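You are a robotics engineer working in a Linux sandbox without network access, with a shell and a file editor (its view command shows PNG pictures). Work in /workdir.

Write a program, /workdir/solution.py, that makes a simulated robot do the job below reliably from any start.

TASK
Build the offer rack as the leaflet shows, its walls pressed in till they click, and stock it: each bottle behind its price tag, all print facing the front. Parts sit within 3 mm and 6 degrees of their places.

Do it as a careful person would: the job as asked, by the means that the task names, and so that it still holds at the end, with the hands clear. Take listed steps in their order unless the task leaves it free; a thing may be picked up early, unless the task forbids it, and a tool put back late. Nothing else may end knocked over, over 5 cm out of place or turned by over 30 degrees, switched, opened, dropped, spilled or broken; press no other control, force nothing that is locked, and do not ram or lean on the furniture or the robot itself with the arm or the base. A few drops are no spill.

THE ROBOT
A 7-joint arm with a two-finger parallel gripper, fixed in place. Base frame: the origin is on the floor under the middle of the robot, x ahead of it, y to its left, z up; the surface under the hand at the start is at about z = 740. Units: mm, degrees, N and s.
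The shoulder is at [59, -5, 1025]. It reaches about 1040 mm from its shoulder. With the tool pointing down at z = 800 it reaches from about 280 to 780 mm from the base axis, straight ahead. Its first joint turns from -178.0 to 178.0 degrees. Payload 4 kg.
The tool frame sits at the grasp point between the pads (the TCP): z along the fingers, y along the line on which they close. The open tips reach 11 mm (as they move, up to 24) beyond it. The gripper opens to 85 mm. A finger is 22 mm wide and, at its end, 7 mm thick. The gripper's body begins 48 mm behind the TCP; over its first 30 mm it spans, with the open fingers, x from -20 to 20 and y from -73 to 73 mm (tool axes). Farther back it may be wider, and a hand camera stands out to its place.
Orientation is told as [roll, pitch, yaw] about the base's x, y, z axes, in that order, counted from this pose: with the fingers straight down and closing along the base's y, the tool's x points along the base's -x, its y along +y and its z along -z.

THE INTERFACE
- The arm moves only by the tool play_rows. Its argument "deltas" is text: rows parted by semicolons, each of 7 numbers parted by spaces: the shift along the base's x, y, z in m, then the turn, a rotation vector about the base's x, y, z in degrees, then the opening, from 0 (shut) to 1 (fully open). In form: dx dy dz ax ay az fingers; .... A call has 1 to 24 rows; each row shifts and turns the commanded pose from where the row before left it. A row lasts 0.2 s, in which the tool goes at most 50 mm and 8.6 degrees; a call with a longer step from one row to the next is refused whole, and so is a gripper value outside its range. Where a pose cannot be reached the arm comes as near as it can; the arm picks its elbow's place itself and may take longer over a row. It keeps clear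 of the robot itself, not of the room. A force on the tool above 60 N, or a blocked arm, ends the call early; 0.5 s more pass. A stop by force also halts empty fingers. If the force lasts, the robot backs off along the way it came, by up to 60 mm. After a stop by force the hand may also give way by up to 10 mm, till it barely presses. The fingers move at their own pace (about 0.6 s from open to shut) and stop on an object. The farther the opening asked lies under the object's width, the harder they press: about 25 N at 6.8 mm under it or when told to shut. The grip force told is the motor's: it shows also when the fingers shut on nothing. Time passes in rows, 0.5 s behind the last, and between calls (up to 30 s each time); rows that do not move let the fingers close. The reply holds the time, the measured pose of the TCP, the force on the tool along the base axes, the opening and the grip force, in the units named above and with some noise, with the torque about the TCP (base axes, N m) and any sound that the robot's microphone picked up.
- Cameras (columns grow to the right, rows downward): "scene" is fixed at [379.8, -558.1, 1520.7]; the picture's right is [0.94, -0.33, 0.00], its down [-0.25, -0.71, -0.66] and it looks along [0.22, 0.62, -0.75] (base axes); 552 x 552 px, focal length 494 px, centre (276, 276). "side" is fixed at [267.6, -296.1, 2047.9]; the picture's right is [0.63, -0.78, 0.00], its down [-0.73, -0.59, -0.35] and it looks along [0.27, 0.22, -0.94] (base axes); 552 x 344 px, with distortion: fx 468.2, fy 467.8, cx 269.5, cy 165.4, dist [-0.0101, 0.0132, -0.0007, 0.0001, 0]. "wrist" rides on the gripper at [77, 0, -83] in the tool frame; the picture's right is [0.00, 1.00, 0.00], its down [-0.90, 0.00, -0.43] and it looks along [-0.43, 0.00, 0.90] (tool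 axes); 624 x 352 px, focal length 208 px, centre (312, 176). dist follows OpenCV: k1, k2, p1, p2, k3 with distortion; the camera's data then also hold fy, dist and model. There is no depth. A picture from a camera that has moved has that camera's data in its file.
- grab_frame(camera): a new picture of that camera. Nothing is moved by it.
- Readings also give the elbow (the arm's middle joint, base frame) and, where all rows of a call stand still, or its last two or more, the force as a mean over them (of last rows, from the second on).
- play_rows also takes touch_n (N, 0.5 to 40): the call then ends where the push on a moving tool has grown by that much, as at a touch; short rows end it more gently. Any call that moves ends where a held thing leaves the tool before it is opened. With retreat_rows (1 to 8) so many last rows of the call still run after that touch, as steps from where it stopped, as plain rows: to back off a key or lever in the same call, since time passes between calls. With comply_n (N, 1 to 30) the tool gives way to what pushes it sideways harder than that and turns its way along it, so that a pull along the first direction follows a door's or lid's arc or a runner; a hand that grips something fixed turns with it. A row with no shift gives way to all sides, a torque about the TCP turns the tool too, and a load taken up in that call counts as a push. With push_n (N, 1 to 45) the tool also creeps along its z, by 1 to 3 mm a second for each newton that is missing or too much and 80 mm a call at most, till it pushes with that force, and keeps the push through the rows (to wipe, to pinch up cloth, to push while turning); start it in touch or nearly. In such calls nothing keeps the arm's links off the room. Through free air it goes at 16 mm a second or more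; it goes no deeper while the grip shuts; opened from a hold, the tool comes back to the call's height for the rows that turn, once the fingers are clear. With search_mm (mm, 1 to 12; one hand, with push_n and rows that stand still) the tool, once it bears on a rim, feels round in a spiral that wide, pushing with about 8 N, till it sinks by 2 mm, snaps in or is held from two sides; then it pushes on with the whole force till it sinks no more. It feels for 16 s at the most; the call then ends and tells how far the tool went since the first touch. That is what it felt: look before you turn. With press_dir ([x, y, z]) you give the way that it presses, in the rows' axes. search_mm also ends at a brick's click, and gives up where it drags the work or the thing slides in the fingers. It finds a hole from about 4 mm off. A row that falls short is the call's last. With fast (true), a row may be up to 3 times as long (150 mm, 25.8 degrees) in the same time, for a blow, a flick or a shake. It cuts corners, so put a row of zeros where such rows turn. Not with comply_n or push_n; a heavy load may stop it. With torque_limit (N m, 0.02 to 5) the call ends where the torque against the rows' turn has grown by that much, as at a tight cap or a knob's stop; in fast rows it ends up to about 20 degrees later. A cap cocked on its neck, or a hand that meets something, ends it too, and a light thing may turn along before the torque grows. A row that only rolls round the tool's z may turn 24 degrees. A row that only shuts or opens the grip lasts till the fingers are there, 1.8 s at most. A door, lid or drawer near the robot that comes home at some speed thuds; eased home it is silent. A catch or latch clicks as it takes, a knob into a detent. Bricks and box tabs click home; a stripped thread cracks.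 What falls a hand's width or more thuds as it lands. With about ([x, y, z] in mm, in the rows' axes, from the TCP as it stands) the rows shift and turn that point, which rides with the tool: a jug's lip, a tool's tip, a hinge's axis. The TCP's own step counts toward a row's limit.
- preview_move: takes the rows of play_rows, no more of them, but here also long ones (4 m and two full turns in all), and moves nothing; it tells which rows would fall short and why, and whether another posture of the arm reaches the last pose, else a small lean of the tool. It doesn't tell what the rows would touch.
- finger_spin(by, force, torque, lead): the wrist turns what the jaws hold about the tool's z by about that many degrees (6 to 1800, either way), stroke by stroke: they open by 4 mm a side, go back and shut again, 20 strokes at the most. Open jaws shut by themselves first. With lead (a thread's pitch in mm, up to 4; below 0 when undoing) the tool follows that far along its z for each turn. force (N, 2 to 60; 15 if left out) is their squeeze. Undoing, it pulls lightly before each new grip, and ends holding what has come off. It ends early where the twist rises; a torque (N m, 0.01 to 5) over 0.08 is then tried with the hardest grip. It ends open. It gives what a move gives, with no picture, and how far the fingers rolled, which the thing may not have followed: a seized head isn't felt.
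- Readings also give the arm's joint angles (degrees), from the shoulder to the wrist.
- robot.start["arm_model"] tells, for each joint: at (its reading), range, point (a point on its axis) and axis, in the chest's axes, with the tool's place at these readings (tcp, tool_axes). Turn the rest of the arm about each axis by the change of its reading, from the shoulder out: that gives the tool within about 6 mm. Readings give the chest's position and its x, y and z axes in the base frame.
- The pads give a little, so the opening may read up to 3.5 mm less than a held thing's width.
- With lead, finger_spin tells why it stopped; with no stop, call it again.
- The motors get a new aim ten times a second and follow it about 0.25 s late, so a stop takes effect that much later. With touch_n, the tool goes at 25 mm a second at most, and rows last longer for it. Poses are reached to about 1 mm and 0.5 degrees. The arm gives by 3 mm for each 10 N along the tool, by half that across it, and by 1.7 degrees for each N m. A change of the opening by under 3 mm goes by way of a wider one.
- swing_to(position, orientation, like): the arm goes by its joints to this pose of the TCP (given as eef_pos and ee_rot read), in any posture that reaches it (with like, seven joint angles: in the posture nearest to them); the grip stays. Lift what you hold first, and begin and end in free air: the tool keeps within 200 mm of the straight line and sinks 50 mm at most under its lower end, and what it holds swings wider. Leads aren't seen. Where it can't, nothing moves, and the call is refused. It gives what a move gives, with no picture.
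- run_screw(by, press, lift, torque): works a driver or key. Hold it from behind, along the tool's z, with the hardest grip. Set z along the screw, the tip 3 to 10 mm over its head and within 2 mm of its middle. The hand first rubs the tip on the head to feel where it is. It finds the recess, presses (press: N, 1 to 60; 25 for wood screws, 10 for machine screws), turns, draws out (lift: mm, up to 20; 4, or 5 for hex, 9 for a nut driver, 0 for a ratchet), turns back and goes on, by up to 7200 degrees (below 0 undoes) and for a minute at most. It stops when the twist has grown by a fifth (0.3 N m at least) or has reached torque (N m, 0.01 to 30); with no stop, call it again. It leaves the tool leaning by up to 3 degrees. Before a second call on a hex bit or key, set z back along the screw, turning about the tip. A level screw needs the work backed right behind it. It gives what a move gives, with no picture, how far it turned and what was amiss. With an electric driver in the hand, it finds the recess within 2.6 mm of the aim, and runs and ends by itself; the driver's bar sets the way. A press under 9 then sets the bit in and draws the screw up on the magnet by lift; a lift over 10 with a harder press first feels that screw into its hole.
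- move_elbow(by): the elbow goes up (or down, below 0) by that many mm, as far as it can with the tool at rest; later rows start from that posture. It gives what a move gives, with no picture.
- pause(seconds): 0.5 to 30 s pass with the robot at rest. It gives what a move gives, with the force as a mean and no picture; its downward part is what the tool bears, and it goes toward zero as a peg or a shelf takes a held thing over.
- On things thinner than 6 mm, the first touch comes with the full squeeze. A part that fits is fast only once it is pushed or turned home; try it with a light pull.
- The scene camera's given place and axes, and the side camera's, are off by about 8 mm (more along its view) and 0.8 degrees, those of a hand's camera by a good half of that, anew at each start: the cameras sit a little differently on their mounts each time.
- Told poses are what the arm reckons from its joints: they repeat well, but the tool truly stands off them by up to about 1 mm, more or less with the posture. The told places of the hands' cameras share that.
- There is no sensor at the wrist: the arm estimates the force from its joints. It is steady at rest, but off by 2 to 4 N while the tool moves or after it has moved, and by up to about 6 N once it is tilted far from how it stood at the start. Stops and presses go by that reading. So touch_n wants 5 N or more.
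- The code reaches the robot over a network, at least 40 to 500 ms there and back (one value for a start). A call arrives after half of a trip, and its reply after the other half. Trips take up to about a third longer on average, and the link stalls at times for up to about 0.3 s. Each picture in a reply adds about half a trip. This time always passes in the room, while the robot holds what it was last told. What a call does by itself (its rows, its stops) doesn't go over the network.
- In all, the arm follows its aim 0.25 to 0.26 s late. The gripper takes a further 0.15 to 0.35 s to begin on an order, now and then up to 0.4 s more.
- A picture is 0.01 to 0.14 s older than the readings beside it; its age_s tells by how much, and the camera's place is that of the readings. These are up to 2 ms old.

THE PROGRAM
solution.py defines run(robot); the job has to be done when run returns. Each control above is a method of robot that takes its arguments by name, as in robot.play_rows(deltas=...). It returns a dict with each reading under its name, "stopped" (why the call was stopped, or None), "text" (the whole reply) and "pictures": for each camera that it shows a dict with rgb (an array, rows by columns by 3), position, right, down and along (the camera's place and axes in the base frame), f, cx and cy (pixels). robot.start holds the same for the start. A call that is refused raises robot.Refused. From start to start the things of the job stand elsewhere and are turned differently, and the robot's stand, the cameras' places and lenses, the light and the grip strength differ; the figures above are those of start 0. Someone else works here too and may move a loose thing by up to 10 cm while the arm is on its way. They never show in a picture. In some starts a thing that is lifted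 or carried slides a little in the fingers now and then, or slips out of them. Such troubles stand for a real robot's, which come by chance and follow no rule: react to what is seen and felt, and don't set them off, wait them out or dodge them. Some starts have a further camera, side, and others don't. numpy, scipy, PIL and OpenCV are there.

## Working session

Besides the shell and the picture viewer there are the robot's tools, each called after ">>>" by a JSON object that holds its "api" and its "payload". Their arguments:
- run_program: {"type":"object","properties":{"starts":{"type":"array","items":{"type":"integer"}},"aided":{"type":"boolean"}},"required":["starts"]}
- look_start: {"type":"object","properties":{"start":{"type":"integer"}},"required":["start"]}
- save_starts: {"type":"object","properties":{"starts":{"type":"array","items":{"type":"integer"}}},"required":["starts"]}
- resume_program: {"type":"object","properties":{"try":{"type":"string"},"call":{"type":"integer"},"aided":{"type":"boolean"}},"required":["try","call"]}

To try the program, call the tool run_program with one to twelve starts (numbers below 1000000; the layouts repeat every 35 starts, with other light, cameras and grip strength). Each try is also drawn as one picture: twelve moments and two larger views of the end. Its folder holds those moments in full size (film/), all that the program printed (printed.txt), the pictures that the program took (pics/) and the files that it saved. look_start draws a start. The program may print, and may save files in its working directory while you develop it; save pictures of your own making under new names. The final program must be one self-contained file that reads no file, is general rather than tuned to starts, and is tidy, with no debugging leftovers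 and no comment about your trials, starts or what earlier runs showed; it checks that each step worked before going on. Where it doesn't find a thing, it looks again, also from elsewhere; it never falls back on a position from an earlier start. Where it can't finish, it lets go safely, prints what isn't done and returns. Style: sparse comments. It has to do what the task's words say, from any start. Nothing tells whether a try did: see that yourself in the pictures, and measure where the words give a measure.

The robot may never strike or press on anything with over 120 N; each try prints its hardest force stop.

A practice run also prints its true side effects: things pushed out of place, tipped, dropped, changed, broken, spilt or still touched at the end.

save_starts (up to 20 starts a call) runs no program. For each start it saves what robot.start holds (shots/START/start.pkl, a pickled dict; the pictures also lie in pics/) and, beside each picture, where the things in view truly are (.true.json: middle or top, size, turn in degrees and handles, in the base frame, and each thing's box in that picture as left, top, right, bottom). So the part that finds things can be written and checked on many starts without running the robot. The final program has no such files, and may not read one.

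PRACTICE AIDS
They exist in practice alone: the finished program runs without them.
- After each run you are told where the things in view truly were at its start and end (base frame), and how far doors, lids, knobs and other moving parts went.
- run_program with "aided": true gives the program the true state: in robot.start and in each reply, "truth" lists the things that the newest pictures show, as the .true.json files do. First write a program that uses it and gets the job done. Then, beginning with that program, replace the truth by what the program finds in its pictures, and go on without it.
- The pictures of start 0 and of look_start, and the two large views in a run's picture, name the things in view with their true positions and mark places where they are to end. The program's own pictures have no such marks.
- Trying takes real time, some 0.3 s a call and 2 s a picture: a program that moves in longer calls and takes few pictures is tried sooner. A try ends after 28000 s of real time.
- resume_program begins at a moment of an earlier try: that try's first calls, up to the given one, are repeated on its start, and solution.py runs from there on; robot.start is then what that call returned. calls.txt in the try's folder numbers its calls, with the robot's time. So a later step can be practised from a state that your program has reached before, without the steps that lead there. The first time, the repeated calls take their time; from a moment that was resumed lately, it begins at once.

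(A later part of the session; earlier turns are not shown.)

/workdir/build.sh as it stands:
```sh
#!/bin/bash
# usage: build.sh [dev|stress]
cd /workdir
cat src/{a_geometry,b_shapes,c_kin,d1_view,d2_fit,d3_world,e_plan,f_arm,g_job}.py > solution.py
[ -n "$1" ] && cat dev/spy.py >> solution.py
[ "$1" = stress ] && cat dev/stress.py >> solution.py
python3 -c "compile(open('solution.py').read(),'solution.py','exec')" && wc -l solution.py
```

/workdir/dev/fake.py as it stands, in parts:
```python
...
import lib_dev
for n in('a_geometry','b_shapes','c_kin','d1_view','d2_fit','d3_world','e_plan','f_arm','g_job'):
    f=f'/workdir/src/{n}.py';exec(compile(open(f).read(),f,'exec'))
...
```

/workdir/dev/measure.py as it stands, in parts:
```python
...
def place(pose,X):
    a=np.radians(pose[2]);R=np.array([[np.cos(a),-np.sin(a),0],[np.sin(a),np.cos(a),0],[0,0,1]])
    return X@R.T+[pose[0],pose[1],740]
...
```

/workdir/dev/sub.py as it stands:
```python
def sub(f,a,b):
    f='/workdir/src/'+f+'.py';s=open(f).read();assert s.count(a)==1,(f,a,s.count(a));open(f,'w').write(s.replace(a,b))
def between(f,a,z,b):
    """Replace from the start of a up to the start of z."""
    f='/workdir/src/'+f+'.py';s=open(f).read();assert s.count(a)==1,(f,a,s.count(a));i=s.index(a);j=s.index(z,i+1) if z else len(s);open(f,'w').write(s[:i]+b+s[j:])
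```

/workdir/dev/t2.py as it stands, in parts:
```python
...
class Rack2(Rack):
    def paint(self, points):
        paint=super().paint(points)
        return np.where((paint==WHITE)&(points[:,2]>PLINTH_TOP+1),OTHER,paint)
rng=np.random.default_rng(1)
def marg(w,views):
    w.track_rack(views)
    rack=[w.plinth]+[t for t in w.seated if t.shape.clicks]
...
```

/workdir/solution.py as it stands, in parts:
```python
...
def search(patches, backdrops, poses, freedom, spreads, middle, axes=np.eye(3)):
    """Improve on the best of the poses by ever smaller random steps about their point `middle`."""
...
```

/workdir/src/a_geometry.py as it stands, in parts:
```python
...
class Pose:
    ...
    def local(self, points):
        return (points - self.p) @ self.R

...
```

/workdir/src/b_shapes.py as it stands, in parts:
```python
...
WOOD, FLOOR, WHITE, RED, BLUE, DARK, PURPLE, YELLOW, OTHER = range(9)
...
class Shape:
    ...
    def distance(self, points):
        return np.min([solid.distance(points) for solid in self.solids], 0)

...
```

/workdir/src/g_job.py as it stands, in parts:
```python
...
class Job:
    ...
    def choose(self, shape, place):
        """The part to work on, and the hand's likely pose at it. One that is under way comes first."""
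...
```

```bash
cd /workdir && cp -r src src_old9 && python3 - <<'E'
exec(open('/workdir/dev/sub.py').read())
sub('b_shapes','''    def paint(self, points):
        nearest = np.argmin([solid.distance(points) for solid in self.solids], 0)
        return np.choose(nearest, [shape.paint(place.local(points)) for shape, place, _ in self.pieces])
''','''    def paint(self, points):
        """White counts on the plinth alone: in shade, the header's panel looks like wood."""
        nearest = np.argmin([solid.distance(points) for solid in self.solids], 0)
        paint = np.choose(nearest, [shape.paint(place.local(points)) for shape, place, _ in self.pieces])
        return np.where((paint == WHITE) & (nearest > 0), OTHER, paint)
''')
E
grep -n "" runs/022_start218/log.txt | sed -n '60,185p' | cut -c1-190 | sed 's/<put<perform<advance<complete//; s/<insert//' | awk 'NR<32 || NR>78'
```

```text
60:28 PIC
61:# confirm 3 header board at [504, 615, 834] e[1.3, 0.2, -0.0] yaw 0.1 tilt 0/0
62:29 t93.9 follow<go<take<perform  [502.6, 599.4, 954.1] [-0.1, -15.8, 84.1] F[0.7, -0.3, 0.4] g22.1/0.1 q[50, 59, 1, 30, -10, 78, -145]  
63:30 t96.0 follow<approach<take<perform {'touch_n': 9} [502.7, 599.3, 926.2] [-0.1, -15.8, 84.2] F[-0.1, 0.7, 2.4] g22.1/0.0 q[50, 59, 1, 35, -10, 74, -144]  
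64:31 t97.4 follow<approach<take<perform {'touch_n': 9} [502.7, 599.1, 911.0] [0.0, -15.8, 84.1] F[0.9, -0.8, 1.9] g22.1/0.0 q[50, 59, 1, 37, -10, 71, -143]  
65:32 t98.6 grip<take<perform<advance  [502.7, 599.1, 911.0] [0.0, -15.8, 84.1] F[0.9, -0.7, 1.9] g9.9/0.1 q[50, 59, 1, 37, -10, 71, -143]  
66:33 t99.8 grip<take<perform<advance  [502.6, 599.1, 910.9] [0.0, -15.8, 84.1] F[0.8, -0.6, 1.3] g2.9/23.9 q[50, 59, 1, 37, -10, 71, -143]  
67:# took header board lean 16 cost 0.1 gap 22 foot False tipped False
68:34 t101.3 follow<withdraw<perform<advance  [502.8, 598.6, 953.4] [0.0, -15.7, 84.1] F[1.4, 1.4, -1.0] g2.9/23.9 q[50, 59, 1, 30, -10, 78, -144]  
69:35 t107.8 follow<travel<travel<carry_to<perform<advance  [501.8, 588.1, 961.3] [-13.6, 5.2, -162.9] F[-0.1, 2.7, -0.8] g2.9/24.3 q[46, 59, -13, 28, 3, 81, -35]  
70:36 t113.0 follow<travel<travel<carry_to<perform<advance  [429.8, 383.1, 964.6] [-0.1, -16.0, -163.9] F[0.3, 1.2, -1.7] g2.9/23.9 q[36, 46, -15, 55, 3, 93, -32]  
71:37 t113.9 follow<go<travel<travel<carry_to  [429.8, 383.2, 964.5] [-0.1, -16.0, -163.8] F[0.3, 0.9, -1.4] g2.9/24.3 q[36, 46, -15, 55, 3, 93, -32]  
72:38 PIC
73:# confirm 1 plinth at [429, 315, 751] e[-1.7, -0.7, 0.0] yaw -0.1 tilt 0/0
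74:39 t115.0 follow<go<carry_to<perform<advance  [427.0, 382.4, 964.8] [-0.1, -15.9, -163.8] F[0.6, 0.2, -1.3] g2.9/24.0 q[35, 46, -15, 56, 3, 93, -32]  
75:40 t116.6 follow<approach<put<perform {'touch_n': 7} [427.3, 382.5, 947.8] [-0.1, -16.0, -163.9] F[-1.3, 0.9, 0.4] g2.9/23.9 q[35, 46, -15, 58, 3, 90, -32]  
76:41 t118.2 follow<approach<put<perform {'touch_n': 7} [427.2, 380.1, 935.6] [-0.1, -16.0, -163.9] F[-0.6, -0.1, 0.1] g2.9/23.9 q[35, 47, -15, 60, 3, 88, -31]  
77:42 t119.7 follow<approach<put<perform {'touch_n': 7} [427.6, 380.8, 932.0] [-0.1, -16.0, -163.8] F[0.8, 0.3, 1.5] g2.9/23.9 q[35, 47, -15, 60, 3, 88, -31]  stopped in row 4: touch;
78:43 t120.7 follow<dab<put<perform  [426.8, 380.4, 939.0] [-0.1, -16.0, -164.3] F[-1.0, 1.4, -2.3] g2.9/24.1 q[35, 47, -15, 59, 3, 89, -32]  
79:44 t122.3 follow<approach<dab<put {'touch_n': 7} [427.5, 381.7, 932.0] [0.0, -16.1, -164.3] F[0.2, -0.2, 0.5] g2.9/24.1 q[35, 47, -15, 60, 3, 88, -32]  stopped in row 5: touch; the
80:45 t123.3 follow<dab<put<perform  [426.7, 379.8, 938.8] [-0.1, -16.0, -164.4] F[-1.3, 0.9, -2.9] g2.9/24.0 q[35, 46, -15, 60, 2, 89, -32]  
81:46 t124.9 follow<approach<dab<put {'touch_n': 7} [427.0, 380.0, 932.0] [-0.1, -16.0, -164.3] F[-0.9, 1.1, -0.5] g2.9/24.1 q[35, 47, -15, 60, 2, 88, -31]  stopped in row 5: touch; t
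82:47 t125.9 follow<dab<put<perform  [426.9, 380.6, 938.7] [0.4, -16.0, -163.9] F[-1.2, 0.8, -2.1] g2.9/23.8 q[36, 47, -15, 59, 3, 89, -31]  
83:48 t127.4 follow<approach<dab<put {'touch_n': 7} [428.1, 381.4, 931.7] [0.3, -16.1, -163.9] F[-1.1, 0.2, 0.8] g2.9/24.3 q[36, 47, -15, 59, 3, 88, -31]  stopped in row 4: touch; the
84:49 t128.4 follow<dab<put<perform  [427.1, 380.0, 938.8] [-0.1, -16.0, -163.8] F[-0.7, 1.1, -3.1] g2.9/24.2 q[35, 47, -15, 59, 2, 89, -31]  
85:50 t130.1 follow<approach<dab<put {'touch_n': 7} [427.1, 380.3, 931.4] [-0.1, -16.1, -163.8] F[-2.3, -0.1, 0.0] g2.9/23.6 q[35, 47, -15, 60, 2, 88, -31]  stopped in row 5: touch; t
86:51 t131.1 follow<dab<put<perform  [426.4, 381.1, 939.3] [-0.2, -15.6, -164.3] F[0.5, 0.6, -2.8] g2.9/23.9 q[35, 46, -15, 60, 2, 88, -32]  
87:52 t131.9 follow<approach<dab<put {'touch_n': 7} [427.5, 382.6, 936.5] [-0.1, -15.7, -164.3] F[0.5, -0.2, -0.1] g2.9/24.0 q[36, 47, -15, 60, 2, 88, -32]  
88:53 t133.3 follow<approach<dab<put {'touch_n': 7} [428.3, 381.6, 931.6] [-0.1, -15.7, -164.3] F[0.4, -1.3, 1.7] g2.9/24.2 q[35, 47, -14, 60, 2, 88, -31]  stopped in row 4: touch; th
89:54 t134.3 follow<dab<put<perform  [426.8, 381.3, 939.2] [-0.1, -16.2, -163.8] F[0.4, -0.6, -0.1] g2.9/23.9 q[35, 47, -15, 59, 2, 89, -31]  
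90:55 t135.2 follow<approach<dab<put {'touch_n': 7} [426.4, 380.1, 937.0] [-0.1, -16.1, -163.8] F[0.1, 1.0, 0.4] g2.9/23.9 q[35, 47, -15, 60, 2, 89, -31]  
138:102 t226.0 swing<travel<travel<views_from<survey<recover  [436.5, -109.2, 1059.9] [-0.1, 0.2, -41.8] F[0.8, 3.5, 0.7] g85.3/0.0 q[-16, 12, 1, 90, 0, 78, 155]  
139:103 PIC
140:104 t234.7 swing<travel<travel<views_from<survey<recover  [686.7, -72.1, 1071.0] [0.1, 12.0, 174.0] F[-0.7, 0.5, 1.2] g85.3/0.0 q[-6, 37, 0, 51, 0, 80, 1]  
141:105 PIC
142:106 t237.0 swing<travel<travel<views_from<survey<recover  [655.7, 213.2, 1070.2] [0.1, 11.8, -162.2] F[0.7, 0.4, 0.1] g85.3/0.0 q[20, 37, 0, 50, 1, 81, -2]  
143:107 PIC
144:108 t239.2 swing<travel<travel<views_from<survey<recover  [512.7, 462.3, 1070.5] [0.1, 11.8, -138.1] F[0.3, -0.3, 0.6] g85.3/0.1 q[45, 40, -2, 45, 2, 83, -5]  
145:109 PIC
146:# found 6 missing [] 
147:#   plinth at [432, 316, 751] e[1.2, 0.1, 0.0] yaw -0.1 tilt 0/0 
148:#   leaflet [94.0, -838.0, -1.0] 
149:#   leaflet [1.0, -0.0, -1.0] 
150:#   header board at [579, 426, 834] e[0.9, -0.0, -0.0] yaw -0.1 tilt 0/0 
151:#   lutein bottle at [525, 54, 782] e[1.8, -0.3, 0.5] yaw 1.7 tilt 0/0 
152:#   lutein bottle at [555, 136, 782] e[1.6, -0.2, 0.5] yaw -0.6 tilt 0/0 
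153:#   iron bottle at [648, 142, 782] e[1.8, -0.5, 0.5] yaw -0.1 tilt 0/0 
154:#   iron bottle at [436, 153, 782] e[1.3, 0.1, 0.5] yaw 0.6 tilt 0/0 
155:#   front fence at [387, 681, 762] e[0.8, 0.9, 0.0] yaw 0.1 tilt 0/0 
156:#   divider at [496, 493, 768] e[2.0, 0.2, -0.0] yaw 0.8 tilt 0/0 
157:#   divider at [367, 497, 768] e[1.5, 0.3, -0.0] yaw -0.4 tilt 0/0 
158:#   divider at [342, 613, 768] e[0.4, 0.6, -0.0] yaw -0.3 tilt 0/0 
159:#   lutein price tag at [344, 148, 758] e[0.9, -0.9, 0.0] yaw -0.7 tilt 0/0 
160:#   iron price tag at [335, 58, 758] e[1.8, -0.7, 0.0] yaw -0.1 tilt 0/0
161:110 t249.0 swing<travel<travel<views_from<examine  [506.5, 326.6, 983.0] [-0.3, 0.0, 155.9] F[1.3, 2.8, -0.3] g85.3/0.1 q[37, 36, 2, 68, -1, 76, -59]  
162:111 PIC
163:112 t253.9 swing<travel<travel<views_from<examine  [459.1, 452.1, 983.2] [0.2, -0.1, -114.2] F[-1.5, 1.0, 0.4] g85.3/0.1 q[48, 44, -2, 53, 1, 83, 17]  
164:113 PIC
165:# confirm 2 header board at [579, 425, 834] e[1.1, -0.5, -0.0] yaw -0.2 tilt 0/0
166:# examined 2 header board at [579, 425, 834] e[1.1, -0.5, -0.0] yaw -0.2 tilt 0/0
167:114 t256.4 grip<take<perform<advance  [459.2, 452.0, 983.0] [0.2, -0.1, -114.3] F[-1.6, 1.4, -0.1] g22.1/0.0 q[48, 44, -2, 53, 1, 83, 17]  
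168:115 t259.1 swing<travel<travel<take<perform  [577.2, 424.7, 990.8] [-0.1, 8.1, -159.2] F[1.2, 0.8, 0.8] g22.1/0.0 q[41, 48, 1, 43, 2, 81, -19]  
169:116 t260.1 follow<go<travel<travel<take  [577.1, 424.9, 953.7] [0.0, 8.1, -159.1] F[1.1, 1.7, 0.5] g22.1/0.0 q[41, 49, 1, 49, 2, 75, -20]  
170:117 PIC
171:# confirm 3 header board at [579, 425, 834] e[1.1, -0.5, -0.0] yaw -0.3 tilt 0/0
172:118 t261.3 follow<go<take<perform  [577.1, 424.6, 953.1] [0.0, 8.0, -159.1] F[1.0, 1.3, 0.7] g22.1/0.0 q[41, 49, 1, 49, 2, 75, -20]  
173:119 t263.3 follow<approach<take<perform {'touch_n': 9} [577.2, 424.6, 925.5] [0.0, 8.0, -159.1] F[-0.6, 0.0, 1.4] g22.1/0.0 q[41, 50, 1, 52, 2, 70, -20]  
174:120 t264.8 follow<approach<take<perform {'touch_n': 9} [577.3, 424.6, 909.9] [0.0, 8.0, -159.1] F[1.0, 0.5, 0.5] g22.1/0.0 q[41, 50, 1, 54, 2, 68, -20]  
175:121 t266.0 grip<take<perform<advance  [577.2, 424.5, 910.0] [0.0, 8.0, -159.1] F[0.9, 0.6, 0.5] g9.9/0.0 q[41, 50, 1, 54, 2, 68, -20]  
176:122 t267.0 grip<take<perform<advance  [577.2, 424.6, 909.9] [-0.1, 8.0, -159.1] F[0.8, 0.8, 0.4] g2.9/24.7 q[41, 50, 1, 54, 2, 68, -20]  
177:# took header board lean 8 cost 0.0 gap 22 foot False tipped False
178:123 t268.4 follow<withdraw<perform<advance  [577.1, 424.9, 953.4] [0.0, 8.0, -159.1] F[0.1, -0.9, -2.0] g2.9/24.2 q[41, 49, 1, 49, 2, 75, -20]  
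179:124 t274.7 follow<travel<travel<carry_to<perform<advance  [539.3, 414.4, 958.4] [3.9, 0.4, -64.3] F[0.8, 1.5, -0.6] g2.9/23.9 q[33, 48, -20, 53, 16, 78, 67]  
180:125 t280.1 follow<travel<travel<carry_to<perform<advance  [457.4, 391.2, 971.7] [0.3, 4.1, 15.1] F[1.4, 1.4, -0.8] g2.9/23.7 q[26, 45, -38, 62, 23, 84, 136]  
181:126 t281.8 follow<travel<travel<carry_to<perform<advance  [417.3, 377.3, 964.0] [0.0, 8.1, 15.7] F[1.5, -0.2, -0.7] g2.9/24.1 q[25, 43, -40, 68, 21, 83, 134]  
182:127 t282.6 follow<go<travel<travel<carry_to  [417.3, 377.2, 963.8] [0.0, 8.1, 15.7] F[1.4, -0.3, -0.7] g2.9/23.9 q[25, 43, -40, 68, 21, 83, 134]  
183:128 PIC
184:# confirm 1 plinth at [432, 316, 751] e[1.1, 0.2, 0.0] yaw -0.1 tilt 0/0
185:129 t283.7 follow<go<carry_to<perform<advance  [417.3, 377.3, 963.8] [0.0, 8.1, 15.7] F[1.4, -0.2, -0.6] g2.9/23.9 q[25, 43, -40, 68, 21, 83, 134]  
```

```bash
cd /workdir && cat src/e_plan.py
```

```text
# ---------------------------------------------------------------- planning

HOVER = 42.0
SAG = 14.0
FOOT_GAP = 24.0
JOINT_SWEEP = np.array([1, 1, 0.7, 0.7, 0.4, 0.4, 0.2])
DRAWN_IN = (13, 0, 88, 0, 79)
EASY_REACH = 560.0
HOPELESS = 40.0
COST, FIRST = attrgetter("cost"), itemgetter(0)


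def strain(tool, gap, obstacles, lift=HOVER):
    """How hard it is for the hand to come down to this pose (inf: it cannot)."""
    cost, _ = posture(tool, tool.raised(lift))
    if not np.isfinite(cost) or hand_bottom(tool, gap) < TABLE + 5 or hand_bottom(tool, gap, 3) < TABLE + 16:
        return np.inf
    fingers, body = hand_clearance(tool, gap, obstacles), hand_clearance(tool, gap, obstacles, first=2)
    if fingers < 1 or body < 4:
        return np.inf
    return cost + 4 * max(0, 1 - fingers / 9) ** 2 + 12 * max(0, 1 - body / 24) ** 2


def backed(tool, by):
    return tool.shifted(-by * tool.R[:, 2])


def nearby(points, pose, radius=420):
    return points[np.hypot(*(points[:, :2] - pose.p[:2]).T) < radius]


@dataclass(frozen=True, eq=False)
class Pick:
    cost: float
    hold: Pose = None
    entry: Pose = None
    closing: Pose = None
    gap: float = 0.0
    by_foot: bool = False


@dataclass(frozen=True, eq=False)
class Move:
    cost: float
    pick: Pick = None
    goal: Pose = None
    pedestal: Thing = None
    place: Pose = None
    nudge: bool = False
    stroke: np.ndarray = None


def tipped(pivot, angle):
    R = rot(0, angle)
    return Pose(pivot - R @ pivot, R)


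def plan_pick(part, hold, obstacles):
    """A plate out of upright reach is met with a leaning hand and tipped into line with it."""
    shape, tool = part.shape, part.pose @ hold
    best = Pick(strain(tool, shape.open_gap, obstacles), hold, tool, tool, shape.open_gap)
    for aside in (0, -1.2, 1.2, -2.4, 2.4):
        if best.cost > 4 + aside ** 2:
            entry, gap = tool.shifted(aside * tool.R[:, 1]), shape.release_gap + 2
            best = min(best, Pick(strain(entry, gap, obstacles) + 2 + aside ** 2 / 2, hold, entry, entry, gap), key=COST)
    if best.cost <= 4 or isinstance(shape, Bottle) or not part.upright or abs(part.pose.p[2] - TABLE) > 5:
        return best
    toward = np.sign(part.pose.local(SHOULDER)[1])
    pinch = (shape.height - shape.bite / 2) * UP
    for lean in (10, 18, 26, 34, 42, -10, -18):
        cost = 2.5 + (lean / 17) ** 2
        if cost >= best.cost:
            continue
        angle = -toward * lean
        entry = part.pose @ tipped(pinch, angle) @ hold
        gap = shape.thick + 15 + shape.bite * np.tan(np.radians(abs(lean)))
        cost += strain(entry, gap, obstacles)
        edge = np.array([0, -np.sign(angle) * shape.foot[1] / 2, 0])
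        for pivot, extra in ((edge, 0), (pinch, 2)):
            if cost + extra < best.cost:
                leaning = part.pose @ tipped(pivot, angle)
                closing = leaning @ hold
                room = cKDTree(obstacles).query(leaning.apply(shape.skin))[0].min()
                if room > 9 and np.isfinite(strain(closing, gap, obstacles)):
                    best = Pick(cost + extra, hold, entry, closing, gap)
    return best


def best_move(shape, part, goals, at_start, at_goal, shunned=()):
    """The cheapest direct move that is unlike the shunned ones; with no part, only the goal's end counts."""
    best = Move(np.inf)
    for (hold, cost), goal in product(holds(shape), goals):
        if cost >= best.cost:
            break
        if not any(goal is move.goal and hold.near(move.pick.hold, np.inf, 35) for move in shunned):
            cost += strain(goal @ hold, shape.release_gap, at_goal, shape.lift)
            if cost < best.cost:
                pick = plan_pick(part, hold, at_start) if part else Pick(0, hold)
                best = min(best, Move(cost + pick.cost, pick, goal), key=COST)
    return best


def waiting_pose(world, shape, goal):
    """Where the hand arrives over the rack: a bottle a little before its place, clear of the header board."""
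    front = -world.plinth.pose.R[:, 1] * (shape.lift > HOVER)
    poses = [goal.raised(shape.lift).shifted(distance * front) for distance in (22, 14, 7, 0)]
    return next((pose for pose in poses if posture(goal, pose)[0] < posture(goal)[0] + 6), poses[-1])


def low_move(world, part, goals, at_start, at_goal):
    """The easiest direct move, or one nearly as easy if only that lets the part be carried low."""
    moves = []
    for _ in range(6):
        moves.append(move := best_move(part.shape, part, goals, at_start, at_goal, moves))
        if move.cost >= moves[0].cost + 4:
            break
        start, goal = move.pick.closing, move.goal @ move.pick.hold
        lifted, waiting = start.raised(HOVER), waiting_pose(world, part.shape, goal)
        route = Route(world, part.shape.width, part, move.pick.hold)
        if route.carry(lifted, posture(lifted, start)[1][0], waiting, posture(waiting, goal)[1][0]):
            return move
    return moves[0]


def failures(world, part, tool):
    """How often a pose like this one has failed to move the part."""
    return sum(np.linalg.norm(middle - part.middle) < 12 and backed(tool, 25).near(backed(other, 25), 15, 360)
               for middle, other in world.fumbles)


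def picks(world, part):
    """The ways in which a part can be taken where it is, easiest first."""
    near, options = nearby(world.obstacles(part), part.pose), []
    for hold, cost in holds(part.shape):
        if (part.pose @ hold).R[2, 2] < -0.4:
            pick = plan_pick(part, hold, near)
            options.append(replace(pick, cost=cost + pick.cost))
    for hold, cost in part.shape.foot_holds() if isinstance(part.shape, Plate) else ():
        tool = part.pose @ hold
        if tool.R[2, 2] < -0.5:
            options.append(Pick(cost + strain(tool.raised(4), FOOT_GAP, near), hold, tool, tool, FOOT_GAP, True))
    options = [replace(pick, cost=pick.cost + 9 * failures(world, part, pick.entry)) for pick in options if np.isfinite(pick.cost)]
    return sorted((pick for pick in options if part.upright or np.isfinite(posture(backed(pick.entry, HOVER))[0])), key=COST)


def free_spots(world, part):
    """Bare places on the table with room for the part, some way apart, easiest to reach first."""
    spots = world.bare_table(part.shape.radius + 6)
    spots = spots[cKDTree(world.obstacles(part)[:, :2]).query(spots)[0] > part.shape.radius + 12]
    spots = spots[np.argsort(abs(np.hypot(*spots.T) - EASY_REACH) + 0.6 * np.hypot(*(spots - part.pose.p[:2]).T))]
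    while len(spots):
        yield spots[0]
        spots = spots[np.hypot(*(spots - spots[0]).T) > 45]


def rest_for(world, part, hold, then=None, drawback=lambda spot: 0):
    """The cost and pose of standing a part in this hold on the table, to be taken by the hold `then`."""
    shape, obstacles, best = part.shape, world.obstacles(part), (np.inf, None)
    spots = ((drawback(spot), spot) for spot in free_spots(world, part))
    for k, (extra, spot) in enumerate(islice((option for option in spots if np.isfinite(option[0])), 35)):
        near = nearby(obstacles, flat(*spot, 0))
        for rest in (flat(*spot, yaw) for yaw in range(0, 360, 20)):
            cost = extra + strain(rest @ hold, shape.open_gap, near)
            if then and cost < best[0]:
                cost += strain(rest @ then, shape.open_gap, near)
            if cost < best[0] and world.in_working_space(backed(rest @ hold, HAND).p):
                best = cost, rest
        if best[0] < 0.4 * (k + 1):
            break
    return best


def perch(world, part, hold, bottle, spot):
    """The cost and pose of standing a plate that is held by its foot on the cap of a bottle at this spot."""
    near, best = nearby(world.obstacles(part, bottle), flat(*spot, 0)), (np.inf, None)
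    above_cap = cKDTree(near[near[:, 2] > TABLE + Bottle.height + 3])
    x = hold.apply(tip_reach(FOOT) * UP)[0]
    for yaw in range(0, 360, 10):
        rest = flat(*spot, yaw, TABLE + Bottle.height) @ flat(np.sign(x) * BESIDE_CAP - x, 0, 0, 0)
        level = rest @ hold
        cost = posture(level, level.raised(30), backed(level, 40))[0]
        if cost < best[0] and world.in_working_space(backed(level, HAND).p):
            room = min(hand_clearance(level, FOOT_GAP, near), hand_clearance(backed(level, 40), FOOT_GAP, near),
                       above_cap.query(rest.apply(part.shape.skin))[0].min())
            cost += 12 * max(0, 1 - room / 24) ** 2
            if room > 5 and cost < best[0]:
                best = cost, rest
    return best


def plan_standing(world, part, then=None, **options):
    """Stand a part on bare table. A lying plate is held by its foot, so it goes onto a cap, with room for a level hand."""
    best, tilts = Move(np.inf), set()
    for pick in picks(world, part):
        tilt = round(pick.hold.R[2, 0], 1)
        if pick.by_foot and pick.cost < best.cost:
            for bottle in world.pedestals:
                cost, rest = perch(world, part, pick.hold, bottle, bottle.pose.p[:2])
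                best = min(best, Move(pick.cost + cost, pick, rest, bottle), key=COST)
        elif pick.cost < best.cost and tilt not in tilts and len(tilts) < 5:
            tilts.add(tilt)
            cost, rest = rest_for(world, part, pick.hold, then, **options)
            best = min(best, Move(pick.cost + cost, pick, rest), key=COST)
    return best


def pulls(world, part):
    """Shifts that crowd a lying part no more than it is, those into the open first. Crosswise, a bottle rolls a little way."""
    skin, obstacles, rolls = part.skin[::2], world.obstacles(part), isinstance(part.shape, Bottle)
    level = (obstacles[:, 2] > skin[:, 2].min() + 3) & (obstacles[:, 2] < skin[:, 2].max() + 14)
    others, table = cKDTree(obstacles[level, :2]), cKDTree(world.bare_table(20))
    crowd, off_table = (others.query(skin[:, :2])[0] < 7).sum(), table.query(part.middle[:2])[0]
    options = []
    for heading in range(0, 360, 90 if rolls else 20):
        across = rolls and heading % 180 > 0
        for distance in range(10, 21 if across else 250, 10):
            shift = rot(2, bearing(part.pose.R[:, 2]) + heading) @ (distance, 0, 0)
            gaps, middle = others.query((skin + shift)[:, :2])[0], (part.middle + shift)[:2]
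            if (gaps < 7).sum() > 1.2 * crowd or table.query(middle)[0] > max(off_table, 10):
                break
            if distance % (20 if across else 40) == 0:
                cost = distance / 80 + abs(np.hypot(*middle) - EASY_REACH) / 70 - min(gaps.min(), 60) / 20
                options.append((cost, shift, across))
    return [option[1:] for option in sorted(options, key=FIRST)]


def presses(part):
    """Poses in which the shut fingertips hover just over a lying part, each with a measure of how poor it is."""
    shape = part.shape
    spots = product((0, -0.5, 0.5) if shape.clicks else (0,), (0.5, 0.3, 0.7))
    for (x, z), lean, heading, roll in product(spots, (0, 22, 42), range(0, 360, 45), (0, 90, 180, 270)):
        if lean or not roll:
            R = rot(2, bearing(part.pose.R[:, 2]) + heading) @ rot(1, lean) @ rot(2, roll) @ TOOL_DOWN
            top = part.pose.apply(np.array([x * shape.radius, 0, z * shape.height])) + (shape.width / 2 + 10) * UP
            tool = Pose(top - tip_reach(0) * R[:, 2], R)
            yield tool.raised(top[2] - hand_bottom(tool, 0)), (lean / 25) ** 2 + abs(x) + 3 * abs(z - 0.5)


def plan_drag(world, part):
    """Pull a lying part along under the shut fingertips, if possible to where it is easily taken."""
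    here, near, best = part.pose, nearby(world.obstacles(part), part.pose, 600), Move(np.inf)
    tools = sorted(((cost + strain(tool, 0, near) + 6 * failures(world, part, tool), tool) for tool, cost in presses(part)), key=FIRST)
    tools = [option for option in tools[:30] if np.isfinite(option[0])]
    for rank, (shift, rolls) in enumerate(pulls(world, part)[:16] if tools else ()):
        if rank / 2 + tools[0][0] >= best.cost:
            break
        lead, stroke = -shift / 2 * rolls, shift * (1 + rolls)
        cost, tool = min(((cost + sum(strain(tool.shifted(lead + share * stroke), 0, near) for share in (0.3, 0.6, 1))
                           + posture(tool.shifted(lead), tool.shifted(lead + stroke))[0], tool) for cost, tool in tools), key=FIRST)
        part.pose = here.shifted(shift)
        cost = (cost + rank) / 2 + min([pick.cost for pick in picks(world, part)] + [HOPELESS])
        best = min(best, Move(cost, Pick(0, entry=tool.shifted(lead)), part.pose, stroke=stroke), key=COST)
        part.pose = here
    return best


def plan_move(world, part, place):
    """Straight to the place, or first to where it can be taken in a better hold."""
    shape, obstacles = part.shape, world.obstacles(part)
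    almost = world.place_near(part, 13, 20)
    goals = [world.plinth.pose @ way for way in ([almost] if almost else ways(shape, place))]
    at_start, at_goal = nearby(obstacles, part.pose), nearby(obstacles, goals[0])
    if part.upright or almost:
        move = best_move(shape, part, goals, at_start, at_goal) if almost else low_move(world, part, goals, at_start, at_goal)
        move = replace(move, place=move.goal and world.plinth.pose.inverse() @ move.goal, nudge=bool(almost))
        if move.cost < 6 or almost and move.pick:
            return move
    put = best_move(shape, None, goals, None, at_goal)
    stand = plan_standing(world, part, put.pick and put.pick.hold)
    if part.upright:
        return min(move, replace(stand, cost=stand.cost + put.cost + 5), key=COST)
    if min((pick.cost for pick in picks(world, part)), default=np.inf) < 9:
        return stand
    drag = plan_drag(world, part)
    return drag if drag.cost + 4 < stand.cost else stand


def clearings(world, part):
    """Other things whose move may let the hand get on with this part, each with the planner of that move."""
    outline = cKDTree(part.skin[:, :2])

    def gap(thing):
        return outline.query(thing.skin[:, :2])[0].min()

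    def crowding(spot):
        return 0 if outline.query(spot)[0] > 175 else np.inf

    for pick in [pick for pick in picks(world, part) if pick.by_foot][:1]:
        for bottle in world.pedestals:
            yield bottle, partial(plan_standing, world, bottle,
                                  drawback=lambda spot: crowding(spot) + perch(world, part, pick.hold, bottle, spot)[0])
    for thing in sorted(world.loose, key=gap):
        if thing is not part and gap(thing) < 110:
            yield thing, partial(plan_standing, world, thing, drawback=crowding) if thing.upright else partial(plan_drag, world, thing)


def placing_costs(world, plinth):
    """How hard each step is with the plinth at this pose."""
    around = nearby(world.obstacles(world.plinth, *world.seated), plinth)
    rack = plinth.apply(PLINTH.skin)
    for shape, place in STEPS:
        if not world.part_at(place):
            yield best_move(shape, None, ways(shape, plinth @ place), None, np.vstack([around, rack])).cost
        rack = np.vstack([rack, (plinth @ place).apply(shape.skin)])


def plinth_holds(world):
    """Holds with one fingertip in the middle pocket and one in a side pocket, or on a wall."""
    if not world.seated:
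        for x, flip, tilt in product((-29.5, 29.5), (90, 270), (0, 10, -10)):
            R = rot(0, tilt) @ rot(2, flip) @ TOOL_DOWN
            tip = np.array([x, 7.5, PLINTH_TOP - 6.5 + 11 * abs(R[1, 2])])
            yield Pose(tip - tip_reach(46) * R[:, 2], R), 51.5, 46, (tilt / 10) ** 2
    for wall in world.seated:
        if wall.shape in (FENCE, DIVIDER):
            for hold, cost in holds(wall.shape)[:30]:
                yield wall.place @ hold, wall.shape.open_gap, wall.shape.thick, cost


def plan_shift(world):
    """(hold, gap, width, pose) to slide the plinth to if some place is beyond reach, else None."""
    here = world.plinth.pose
    if max(placing_costs(world, here), default=0) < 11:
        return None
    obstacles = world.obstacles(world.plinth, *world.seated)
    tree, table = cKDTree(obstacles[:, :2]), cKDTree(world.bare_table(4))
    room = min(14.0, tree.query(here.apply(PLINTH.skin)[:, :2])[0].min() - 1)
    inward = bearing(SHOULDER - here.p)
    grips = list(plinth_holds(world))
    for reach in (44, 75, 110):
        best = (np.inf, None)
        for heading, turn in product((0, 35, -35, 65, -65), (0, 22, -22)):
            step = np.r_[rot(2, inward + heading) @ (reach, 0, 0), 0, 0, turn]
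            way = np.vstack([here.stepped(step * t).apply(PLINTH.skin)[:, :2] for t in (0.3, 0.6, 1)])
            there = here.stepped(step)
            outline = there.apply(PLINTH.skin)
            fresh = box_distance_each(here.local(outline)) > 15
            if tree.query(way)[0].min() < room or table.query(outline[fresh, :2])[0].max(initial=0) > 18:
                continue
            grip_cost, grip = min(
                ((cost + strain(here @ hold, gap, obstacles) + strain(there @ hold, gap, obstacles),
                  (hold, gap, width)) for hold, gap, width, cost in grips),
                key=FIRST, default=(np.inf, None))
            total = grip_cost + abs(turn) / 8
            for cost in placing_costs(world, there):
                total += cost if cost < 11 else np.inf
                if total >= best[0]:
                    break
            if total < best[0]:
                best = (total, grip + (there,))
        if best[1]:
            return best[1]
    return None


def box_distance_each(points):
    return np.hypot(*np.maximum(abs(points[:, :2]) - np.divide(PLINTH.size, 2), 0).T)


def sight(tool, points, normals, blockers):
    """How well the wrist camera sees each of these points of a surface."""
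    camera = tool @ CAMERA
    x, y, depth = camera.local(points).T
    clear = (abs(x) < 1.3 * depth) & (-0.75 * depth < y) & (y < 0.08 * depth)
    for thing in blockers:
        eye = thing.pose.local(camera.p)
        rays = thing.pose.local(points) - eye
        for solid in thing.shape.solids:
            clear &= solid.hit(eye, rays) > 0.98
    return clear * np.maximum(dot(normals, unit(camera.p - points)), 0) * np.minimum(200 / depth, 1.1) ** 2


def viewpoints(world, thing, near):
    """Free poses, if possible like the pose `near`, of which each adds most to what is seen of the thing."""
    shape, obstacles = thing.shape, nearby(world.obstacles(), thing.pose, 600)
    points, areas, paints = (part[:150] for part in shape.patches)
    weights = np.ones(len(points))
    if isinstance(shape, Bottle) and world.over_rack(thing.middle):
        weights += 6 * (paints == shape.colour) * (points[:, 2] < 55) * (points[:, 1] < -14)
    points, normals = thing.pose.apply(points), unit(areas) @ thing.pose.R.T
    blockers = [other for other in world.others(thing) if np.linalg.norm(other.middle - thing.middle) < 170 + other.shape.radius]
    q_near = posture(near)[1][0]
    outward = rot(2, bearing(thing.middle))
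    level = rot(2, bearing(-near.R[:, 0])) @ TOOL_DOWN
    leans = [outward @ rot(1, lean) @ outward.T for lean in (0, -22, 18)]
    turns = [near.R] + [lean @ rot(2, turn) @ level for lean in leans for turn in range(0, 360, 45)]
    offsets = (35, 75, 110), (35, -75, 110), (25, 120, 90), (25, -120, 90), (35, 0, 120), (-15, 60, 130), (-15, -60, 130)
    options = []
    for R, offset, further in product(turns, offsets, (0, 65)):
        tool = Pose(thing.middle - R @ np.add(offset, (0, 0, further + max(0, shape.height / 2 - 35))), R)
        q, cost = postures(tool)
        options.append(((cost + abs(q - q_near) @ JOINT_SWEEP / 25).min(), tool))
    options.sort(key=FIRST)
    free = ((cost, tool) for cost, tool in options if cost < 16 and hand_bottom(tool, 85) > TABLE + 50
            and hand_clearance(tool, 85, obstacles) > 22)
    options = [(cost, tool, sight(tool, points, normals, blockers)) for cost, tool in islice(free, 120)]
    seen = np.zeros(len(points))
    while options:
        gains = [np.average(np.sqrt(seen + more), weights=weights) - 0.022 * cost for cost, _, more in options]
        _, tool, more = options[np.argmax(gains)]
        seen += more
        options = [option for option in options if np.linalg.norm((option[1] @ CAMERA).p - (tool @ CAMERA).p) > 70]
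        yield tool


class Route:
    """Finds a clear way for the hand and what it holds, with room for that to sag in the fingers."""

    def __init__(self, world, gap, part=None, hold=None):
        self.obstacles, self.table, self.gap, self.part = world.obstacles(part), world.table, gap, part
        self.tree = cKDTree(self.obstacles)
        self.load = np.zeros((0, 3))
        if part:
            skin = part.shape.skin
            self.load = hold.local(np.vstack([skin, skin[skin[:, 2] < 12] - SAG * UP]))[::3]

    def danger(self, tool):
        """How bad it would be to lose the part here: the higher, the farther it goes, and maybe off the table."""
        height, inland = self.bottom(tool) - TABLE + SAG, self.table.shape.inland(tool.apply(self.load.mean(0)))
        spread = 55 + 0.1 * height if isinstance(self.part.shape, Bottle) else 18 + 0.2 * height
        return height / HOVER + 25 * np.exp(min(-inland / spread, 0.7))

    def bottom(self, tool):
        return tool.apply(self.load)[:, 2].min(initial=hand_bottom(tool, self.gap))

    def clearance(self, tool):
        load = self.tree.query(tool.apply(self.load), distance_upper_bound=60)[0].min(initial=60)
        return min(load, hand_clearance(tool, self.gap, self.obstacles), self.bottom(tool) - TABLE)

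    def clear(self, tools, margin):
        """The margin holds throughout, save where an end of the way is itself tighter."""
        run = np.cumsum([0] + [np.linalg.norm(a.p - b.p) for a, b in zip(tools, tools[1:])])
        need = np.minimum(0.6 * self.clearance(tools[0]) + 0.15 * np.maximum(run - 40, 0), margin)
        need = np.minimum(0.6 * self.clearance(tools[-1]) + 0.15 * np.maximum(run[-1] - run - 40, 0), need)
        coarse_first = sorted(range(len(tools)), key=lambda k: -(k & -k))
        return all(self.clearance(tools[k]) >= need[k] for k in coarse_first)

    def line_clear(self, a, b, margin=12):
        step = a.step_to(b)
        samples = int(np.linalg.norm(step[:3]) / 12 + np.linalg.norm(step[3:]) / 5) + 2
        return self.clear([a.stepped(step * t) for t in np.linspace(0, 1, samples)], margin)

    def exits(self, tool):
        """Ways from this pose into open air, shortest first; each is a list of poses."""
        frame = 38 * rot(2, bearing(tool.p - SHOULDER))
        tight, limit = min(14.0, 0.85 * self.clearance(tool)), np.nan_to_num(posture(tool)[0], posinf=8) + 7
        lean = np.cross(tool.R[:, 2], -UP)
        order = count()
        queue, seen = [(0.0, next(order), (0, 0, 0, 0), [])], set()
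        while queue and len(seen) < 900:
            cost, _, cell, way = heappop(queue)
            if cell in seen:
                continue
            pose = tool.stepped(np.r_[frame @ cell[:3], 8 * cell[3] * unit(lean)])
            if way and (posture(*way[1:][-1:], pose)[0] > limit or self.clearance(pose) < tight):
                seen.add(cell)
                continue
            if way and not self.line_clear(way[-1], pose):
                continue
            seen.add(cell)
            way = way + [pose]
            if self.bottom(pose) > TABLE + 108 and self.clearance(pose) > 16:
                yield way
            for step in product((-1, 0, 1), (-1, 0, 1), (0, 1), range(1 + (8 * cell[3] + 5 < tool.lean))):
                length = np.hypot(*step[:2]) + 0.35 * step[2] + 1.5 * step[3]
                heappush(queue, (cost + length, next(order), tuple(np.add(cell, step)), way))

    def shortened(self, way):
        far = next((k for k in range(len(way) - 1, 1, -1) if self.line_clear(way[0], way[k])), 1)
        return way[:1] + (self.shortened(way[far:]) if len(way) > 1 else [])

    def lifts(self, tools, shifts):
        """By how much each tool, at each shift, must rise to pass over all. Near the way's ends less margin will do."""
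        top = np.zeros(GROUND.shape[:2], np.float32)
        np.maximum.at(top, cells_under(self.obstacles), self.obstacles[:, 2])
        discs = (cv2.getStructuringElement(cv2.MORPH_ELLIPSE, (2 * n + 1,) * 2) for n in (1, 2, 3, 4))
        floors = np.array([cv2.dilate(top, disc) + len(disc) * CELL / 2 for disc in discs]).clip(TABLE + HOVER - SAG)
        ends = [(end.p, 0.8 * self.clearance(end)) for end in (tools[0], tools[-1])]
        body = np.vstack([self.load, hand_points(self.gap)])
        for tool in tools:
            margin = np.min([tight + 0.15 * np.hypot(*(tool.p + shifts - p)[:, :2].T) for p, tight in ends], 0)
            points = tool.apply(body) + shifts[:, None]
            grade = np.clip(margin // CELL - 1, 0, 3).astype(int)[:, None]
            yield (floors[(grade, *cells_under(points))] - points[..., 2]).max(1)

    def skim(self, spine, awkward):
        """The risk and the poses of a way beside this one that keeps low, round things rather than over them."""
        start, goal = spine[0], spine[-1]
        shifts = np.arange(-6, 7)[:, None] * 26 * unit(np.cross(UP, goal.p - start.p))
        first, last = (0, 6), (len(spine) - 1, 6)
        lifts = np.array(list(self.lifts(spine, shifts)))
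        lifts[first] = lifts[last] = 0
        limit = min(max(awkward(start), awkward(goal)), 12) + 5
        queue, ways = [(0.0, first, None)], {None: []}
        while queue and last not in ways:
            cost, cell, before = heappop(queue)
            if cell in ways:
                continue
            pose = spine[cell[0]].shifted(shifts[cell[1]]).raised(lifts[cell])
            way = ways[before] + [pose]
            z = max(pose.p[2] for pose in way[-2:])
            if any(awkward(pose.raised(z - pose.p[2]) if z > pose.p[2] + 2 else pose) > limit for pose in way[-2:]):
                continue
            ways[cell] = way
            risk = self.danger(pose)
            for step in (1, -1), (1, 0), (1, 1), (0, -1), (0, 1):
                to = cell[0] + step[0], cell[1] + step[1]
                if to[0] < len(spine) and 0 <= to[1] < len(shifts):
                    climb = abs(spine[to[0]].p[2] + lifts[to] - pose.p[2])
                    heappush(queue, (cost + risk * np.hypot(*step) + climb / 12, to, cell))
        if last in ways:
            heights = maximum_filter1d([pose.p[2] for pose in ways[last]], 3)
            way = [start, *(pose.raised(z - pose.p[2]) for pose, z in zip(ways[last], heights)), goal]
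            if all(awkward(b) < limit + 3 and self.line_clear(a, b) for a, b in pairwise(way)):
                return cost, way[1:]
        return np.inf, None

    def carry(self, start, q_start, goal, q_goal):
        """A low way for the held part, with the wrist turning early or late; or None."""
        def awkward(pose):
            """Rows leave the elbow to the robot, so the way must suit it upright."""
            return postures(pose)[1][len(SWIVELS) * (q_start[5] < 0)]

        spines = []
        for share in (0.05, 0.45, 0.9):
            turned = np.r_[(q_start + share * (q_goal - q_start))[:6], q_goal[6]]
            qs = *sweep(q_start, turned)[1:], *sweep(turned, q_goal)[1:-1]
            spines.append([start, *(forward(q)[0] for q in qs), goal])
        return min((self.skim(spine, awkward) for spine in spines), key=FIRST)[1]

    def swing_clear(self, qa, qb):
        tools = [forward(q)[0] for q in sweep(qa, qb)]
        return min(map(self.bottom, tools)) > TABLE + 100 and self.clear(tools, 32)

    def find(self, start, q_start, goal, q_goal):
        """(poses to rise by, joint angles to swing through, poses to come down by), as low as is safe."""
        outs, ins = self.exits(start), self.exits(goal)
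        out, into = next(outs, None), next(ins, None)
        for height in (0, 140, 175, 210, 245, 280):
            while out and self.bottom(out[-1]) < TABLE + height:
                out = next(outs, None)
            while into and self.bottom(into[-1]) < TABLE + height:
                into = next(ins, None)
            if not out or not into:
                break
            path = [nearest_posture(out[-1], q_start) if out[1:] else q_start, nearest_posture(into[-1], q_goal)]
            if self.swing_clear(*path):
                return self.shortened(out), path, self.shortened(into)[::-1]
        ends = [self.draw_in(start, q_start), self.draw_in(goal, q_goal)]
        if None in ends or not self.swing_clear(ends[0][2], ends[1][2]):
            return None
        return ends[0][0], [*ends[0][1:], *ends[1][:0:-1]], ends[1][0][::-1]

    def draw_in(self, tool, like):
        """A way out and on to a posture high up near the robot."""
        for way in islice(self.exits(tool), 150):
            q = nearest_posture(way[-1], like) if way[1:] else like
            hub = np.r_[q[0], DRAWN_IN, q[6]]
            if self.swing_clear(q, hub):
                return self.shortened(way), q, hub
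        return None


def sweep(qa, qb):
    return np.linspace(qa, qb, int(abs(qb - qa) @ JOINT_SWEEP / 2.5) + 3)


def nearest_posture(tool, like):
    q, cost = postures(tool)
    return q[np.argmin(abs(q - like).sum(1) + np.where(np.isfinite(cost), cost, 1e4))]
```

```bash
cd /workdir && ./build.sh && python3 - <<'E'
import ast,re,collections
src=open('solution.py').read();tree=ast.parse(src)
names=collections.Counter(n.id for n in ast.walk(tree) if isinstance(n,ast.Name) and isinstance(n.ctx,ast.Load))
attrs=collections.Counter(n.attr for n in ast.walk(tree) if isinstance(n,ast.Attribute) and isinstance(n.ctx,ast.Load))
for n in ast.walk(tree):
    if isinstance(n,(ast.FunctionDef,ast.ClassDef)) and not n.name.startswith('__') and not names[n.name] and not attrs[n.name]: print('unused def',n.name)
    if isinstance(n,(ast.Import,ast.ImportFrom)):
        for a in n.names:
            if not names[(a.asname or a.name)]: print('unused import',a.name)
    if isinstance(n,ast.Attribute) and isinstance(n.ctx,ast.Store) and not attrs[n.attr]: print('unused attr',n.attr,n.lineno)
    if isinstance(n,ast.FunctionDef):
        used={m.id for m in ast.walk(n) if isinstance(m,ast.Name) and isinstance(m.ctx,ast.Load)}
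        for a in n.args.args:
            if a.arg not in used and a.arg!='self': print('unused arg',n.name,a.arg)
        for m in ast.walk(n):
            if isinstance(m,ast.Name) and isinstance(m.ctx,ast.Store) and m.id not in used and m.id!='_': print('unused local',n.name,m.id)
for n in tree.body:
    if isinstance(n,ast.Assign):
        for m in ast.walk(n):
            if isinstance(m,ast.Name) and isinstance(m.ctx,ast.Store) and not names[m.id]: print('unused const',m.id)
for n in ast.walk(tree):
    if isinstance(n,ast.ClassDef):
        for b in n.body:
            if isinstance(b,ast.Assign):
                for m in ast.walk(b):
                    if isinstance(m,ast.Name) and isinstance(m.ctx,ast.Store) and not attrs[m.id] and not names[m.id]: print('unused class attr',n.name,m.id)
L=src.split('\n');print('longest',sorted(map(len,L))[-8:],sum(len(l)>130 for l in L))
print([ (i,l) for i,l in enumerate(L) if re.search(r'open\(|truth|pickle|time\.|start0|debug',l)])
for i,l in enumerate(L):
    if l.startswith('# ----'): print(i,repr(L[i-3][:20]),repr(L[i-2]),repr(L[i-1]),l[-30:],repr(L[i+1]),repr(L[i+2][:20]))
E
```

```text
2402 solution.py
unused attr chamfer 208
longest [131, 131, 132, 134, 134, 135, 135, 147] 9
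[]
144 '    return Solid(pro' '' '' -------------------- the parts "# A part's frame stands under its middle, with x along its length and the print facing -y." ''
418 'def holds(shape):' '    return sorted(shape.holds(), key=lambda hold: hold[1])' '' ----------- arm and hand model '' 'SHOULDER = np.array('
525 '' '' '' --------------------- pictures '' "# Each paint's shade"
660 '        return depth' '' '' --- fitting shapes to pictures '' 'SHIFT_AND_TURN = np.'
911 '    return 2 * (k - ' '' '' ------------ what stands where '' 'CELL = 6.0'
1306 '        tallies = {t' '        return [thing for thing, (seen, _, wood) in tallies.items() if wood > 0.6 * seen + 0.08 and not self.track(views, thing)]' '' --------------------- planning '' 'HOVER = 42.0'
1879 '' '' '' ------------------ arm control '' ''
2045 '                self' '' '' ---------------------- the job '' '# Survey poses: dist'
```

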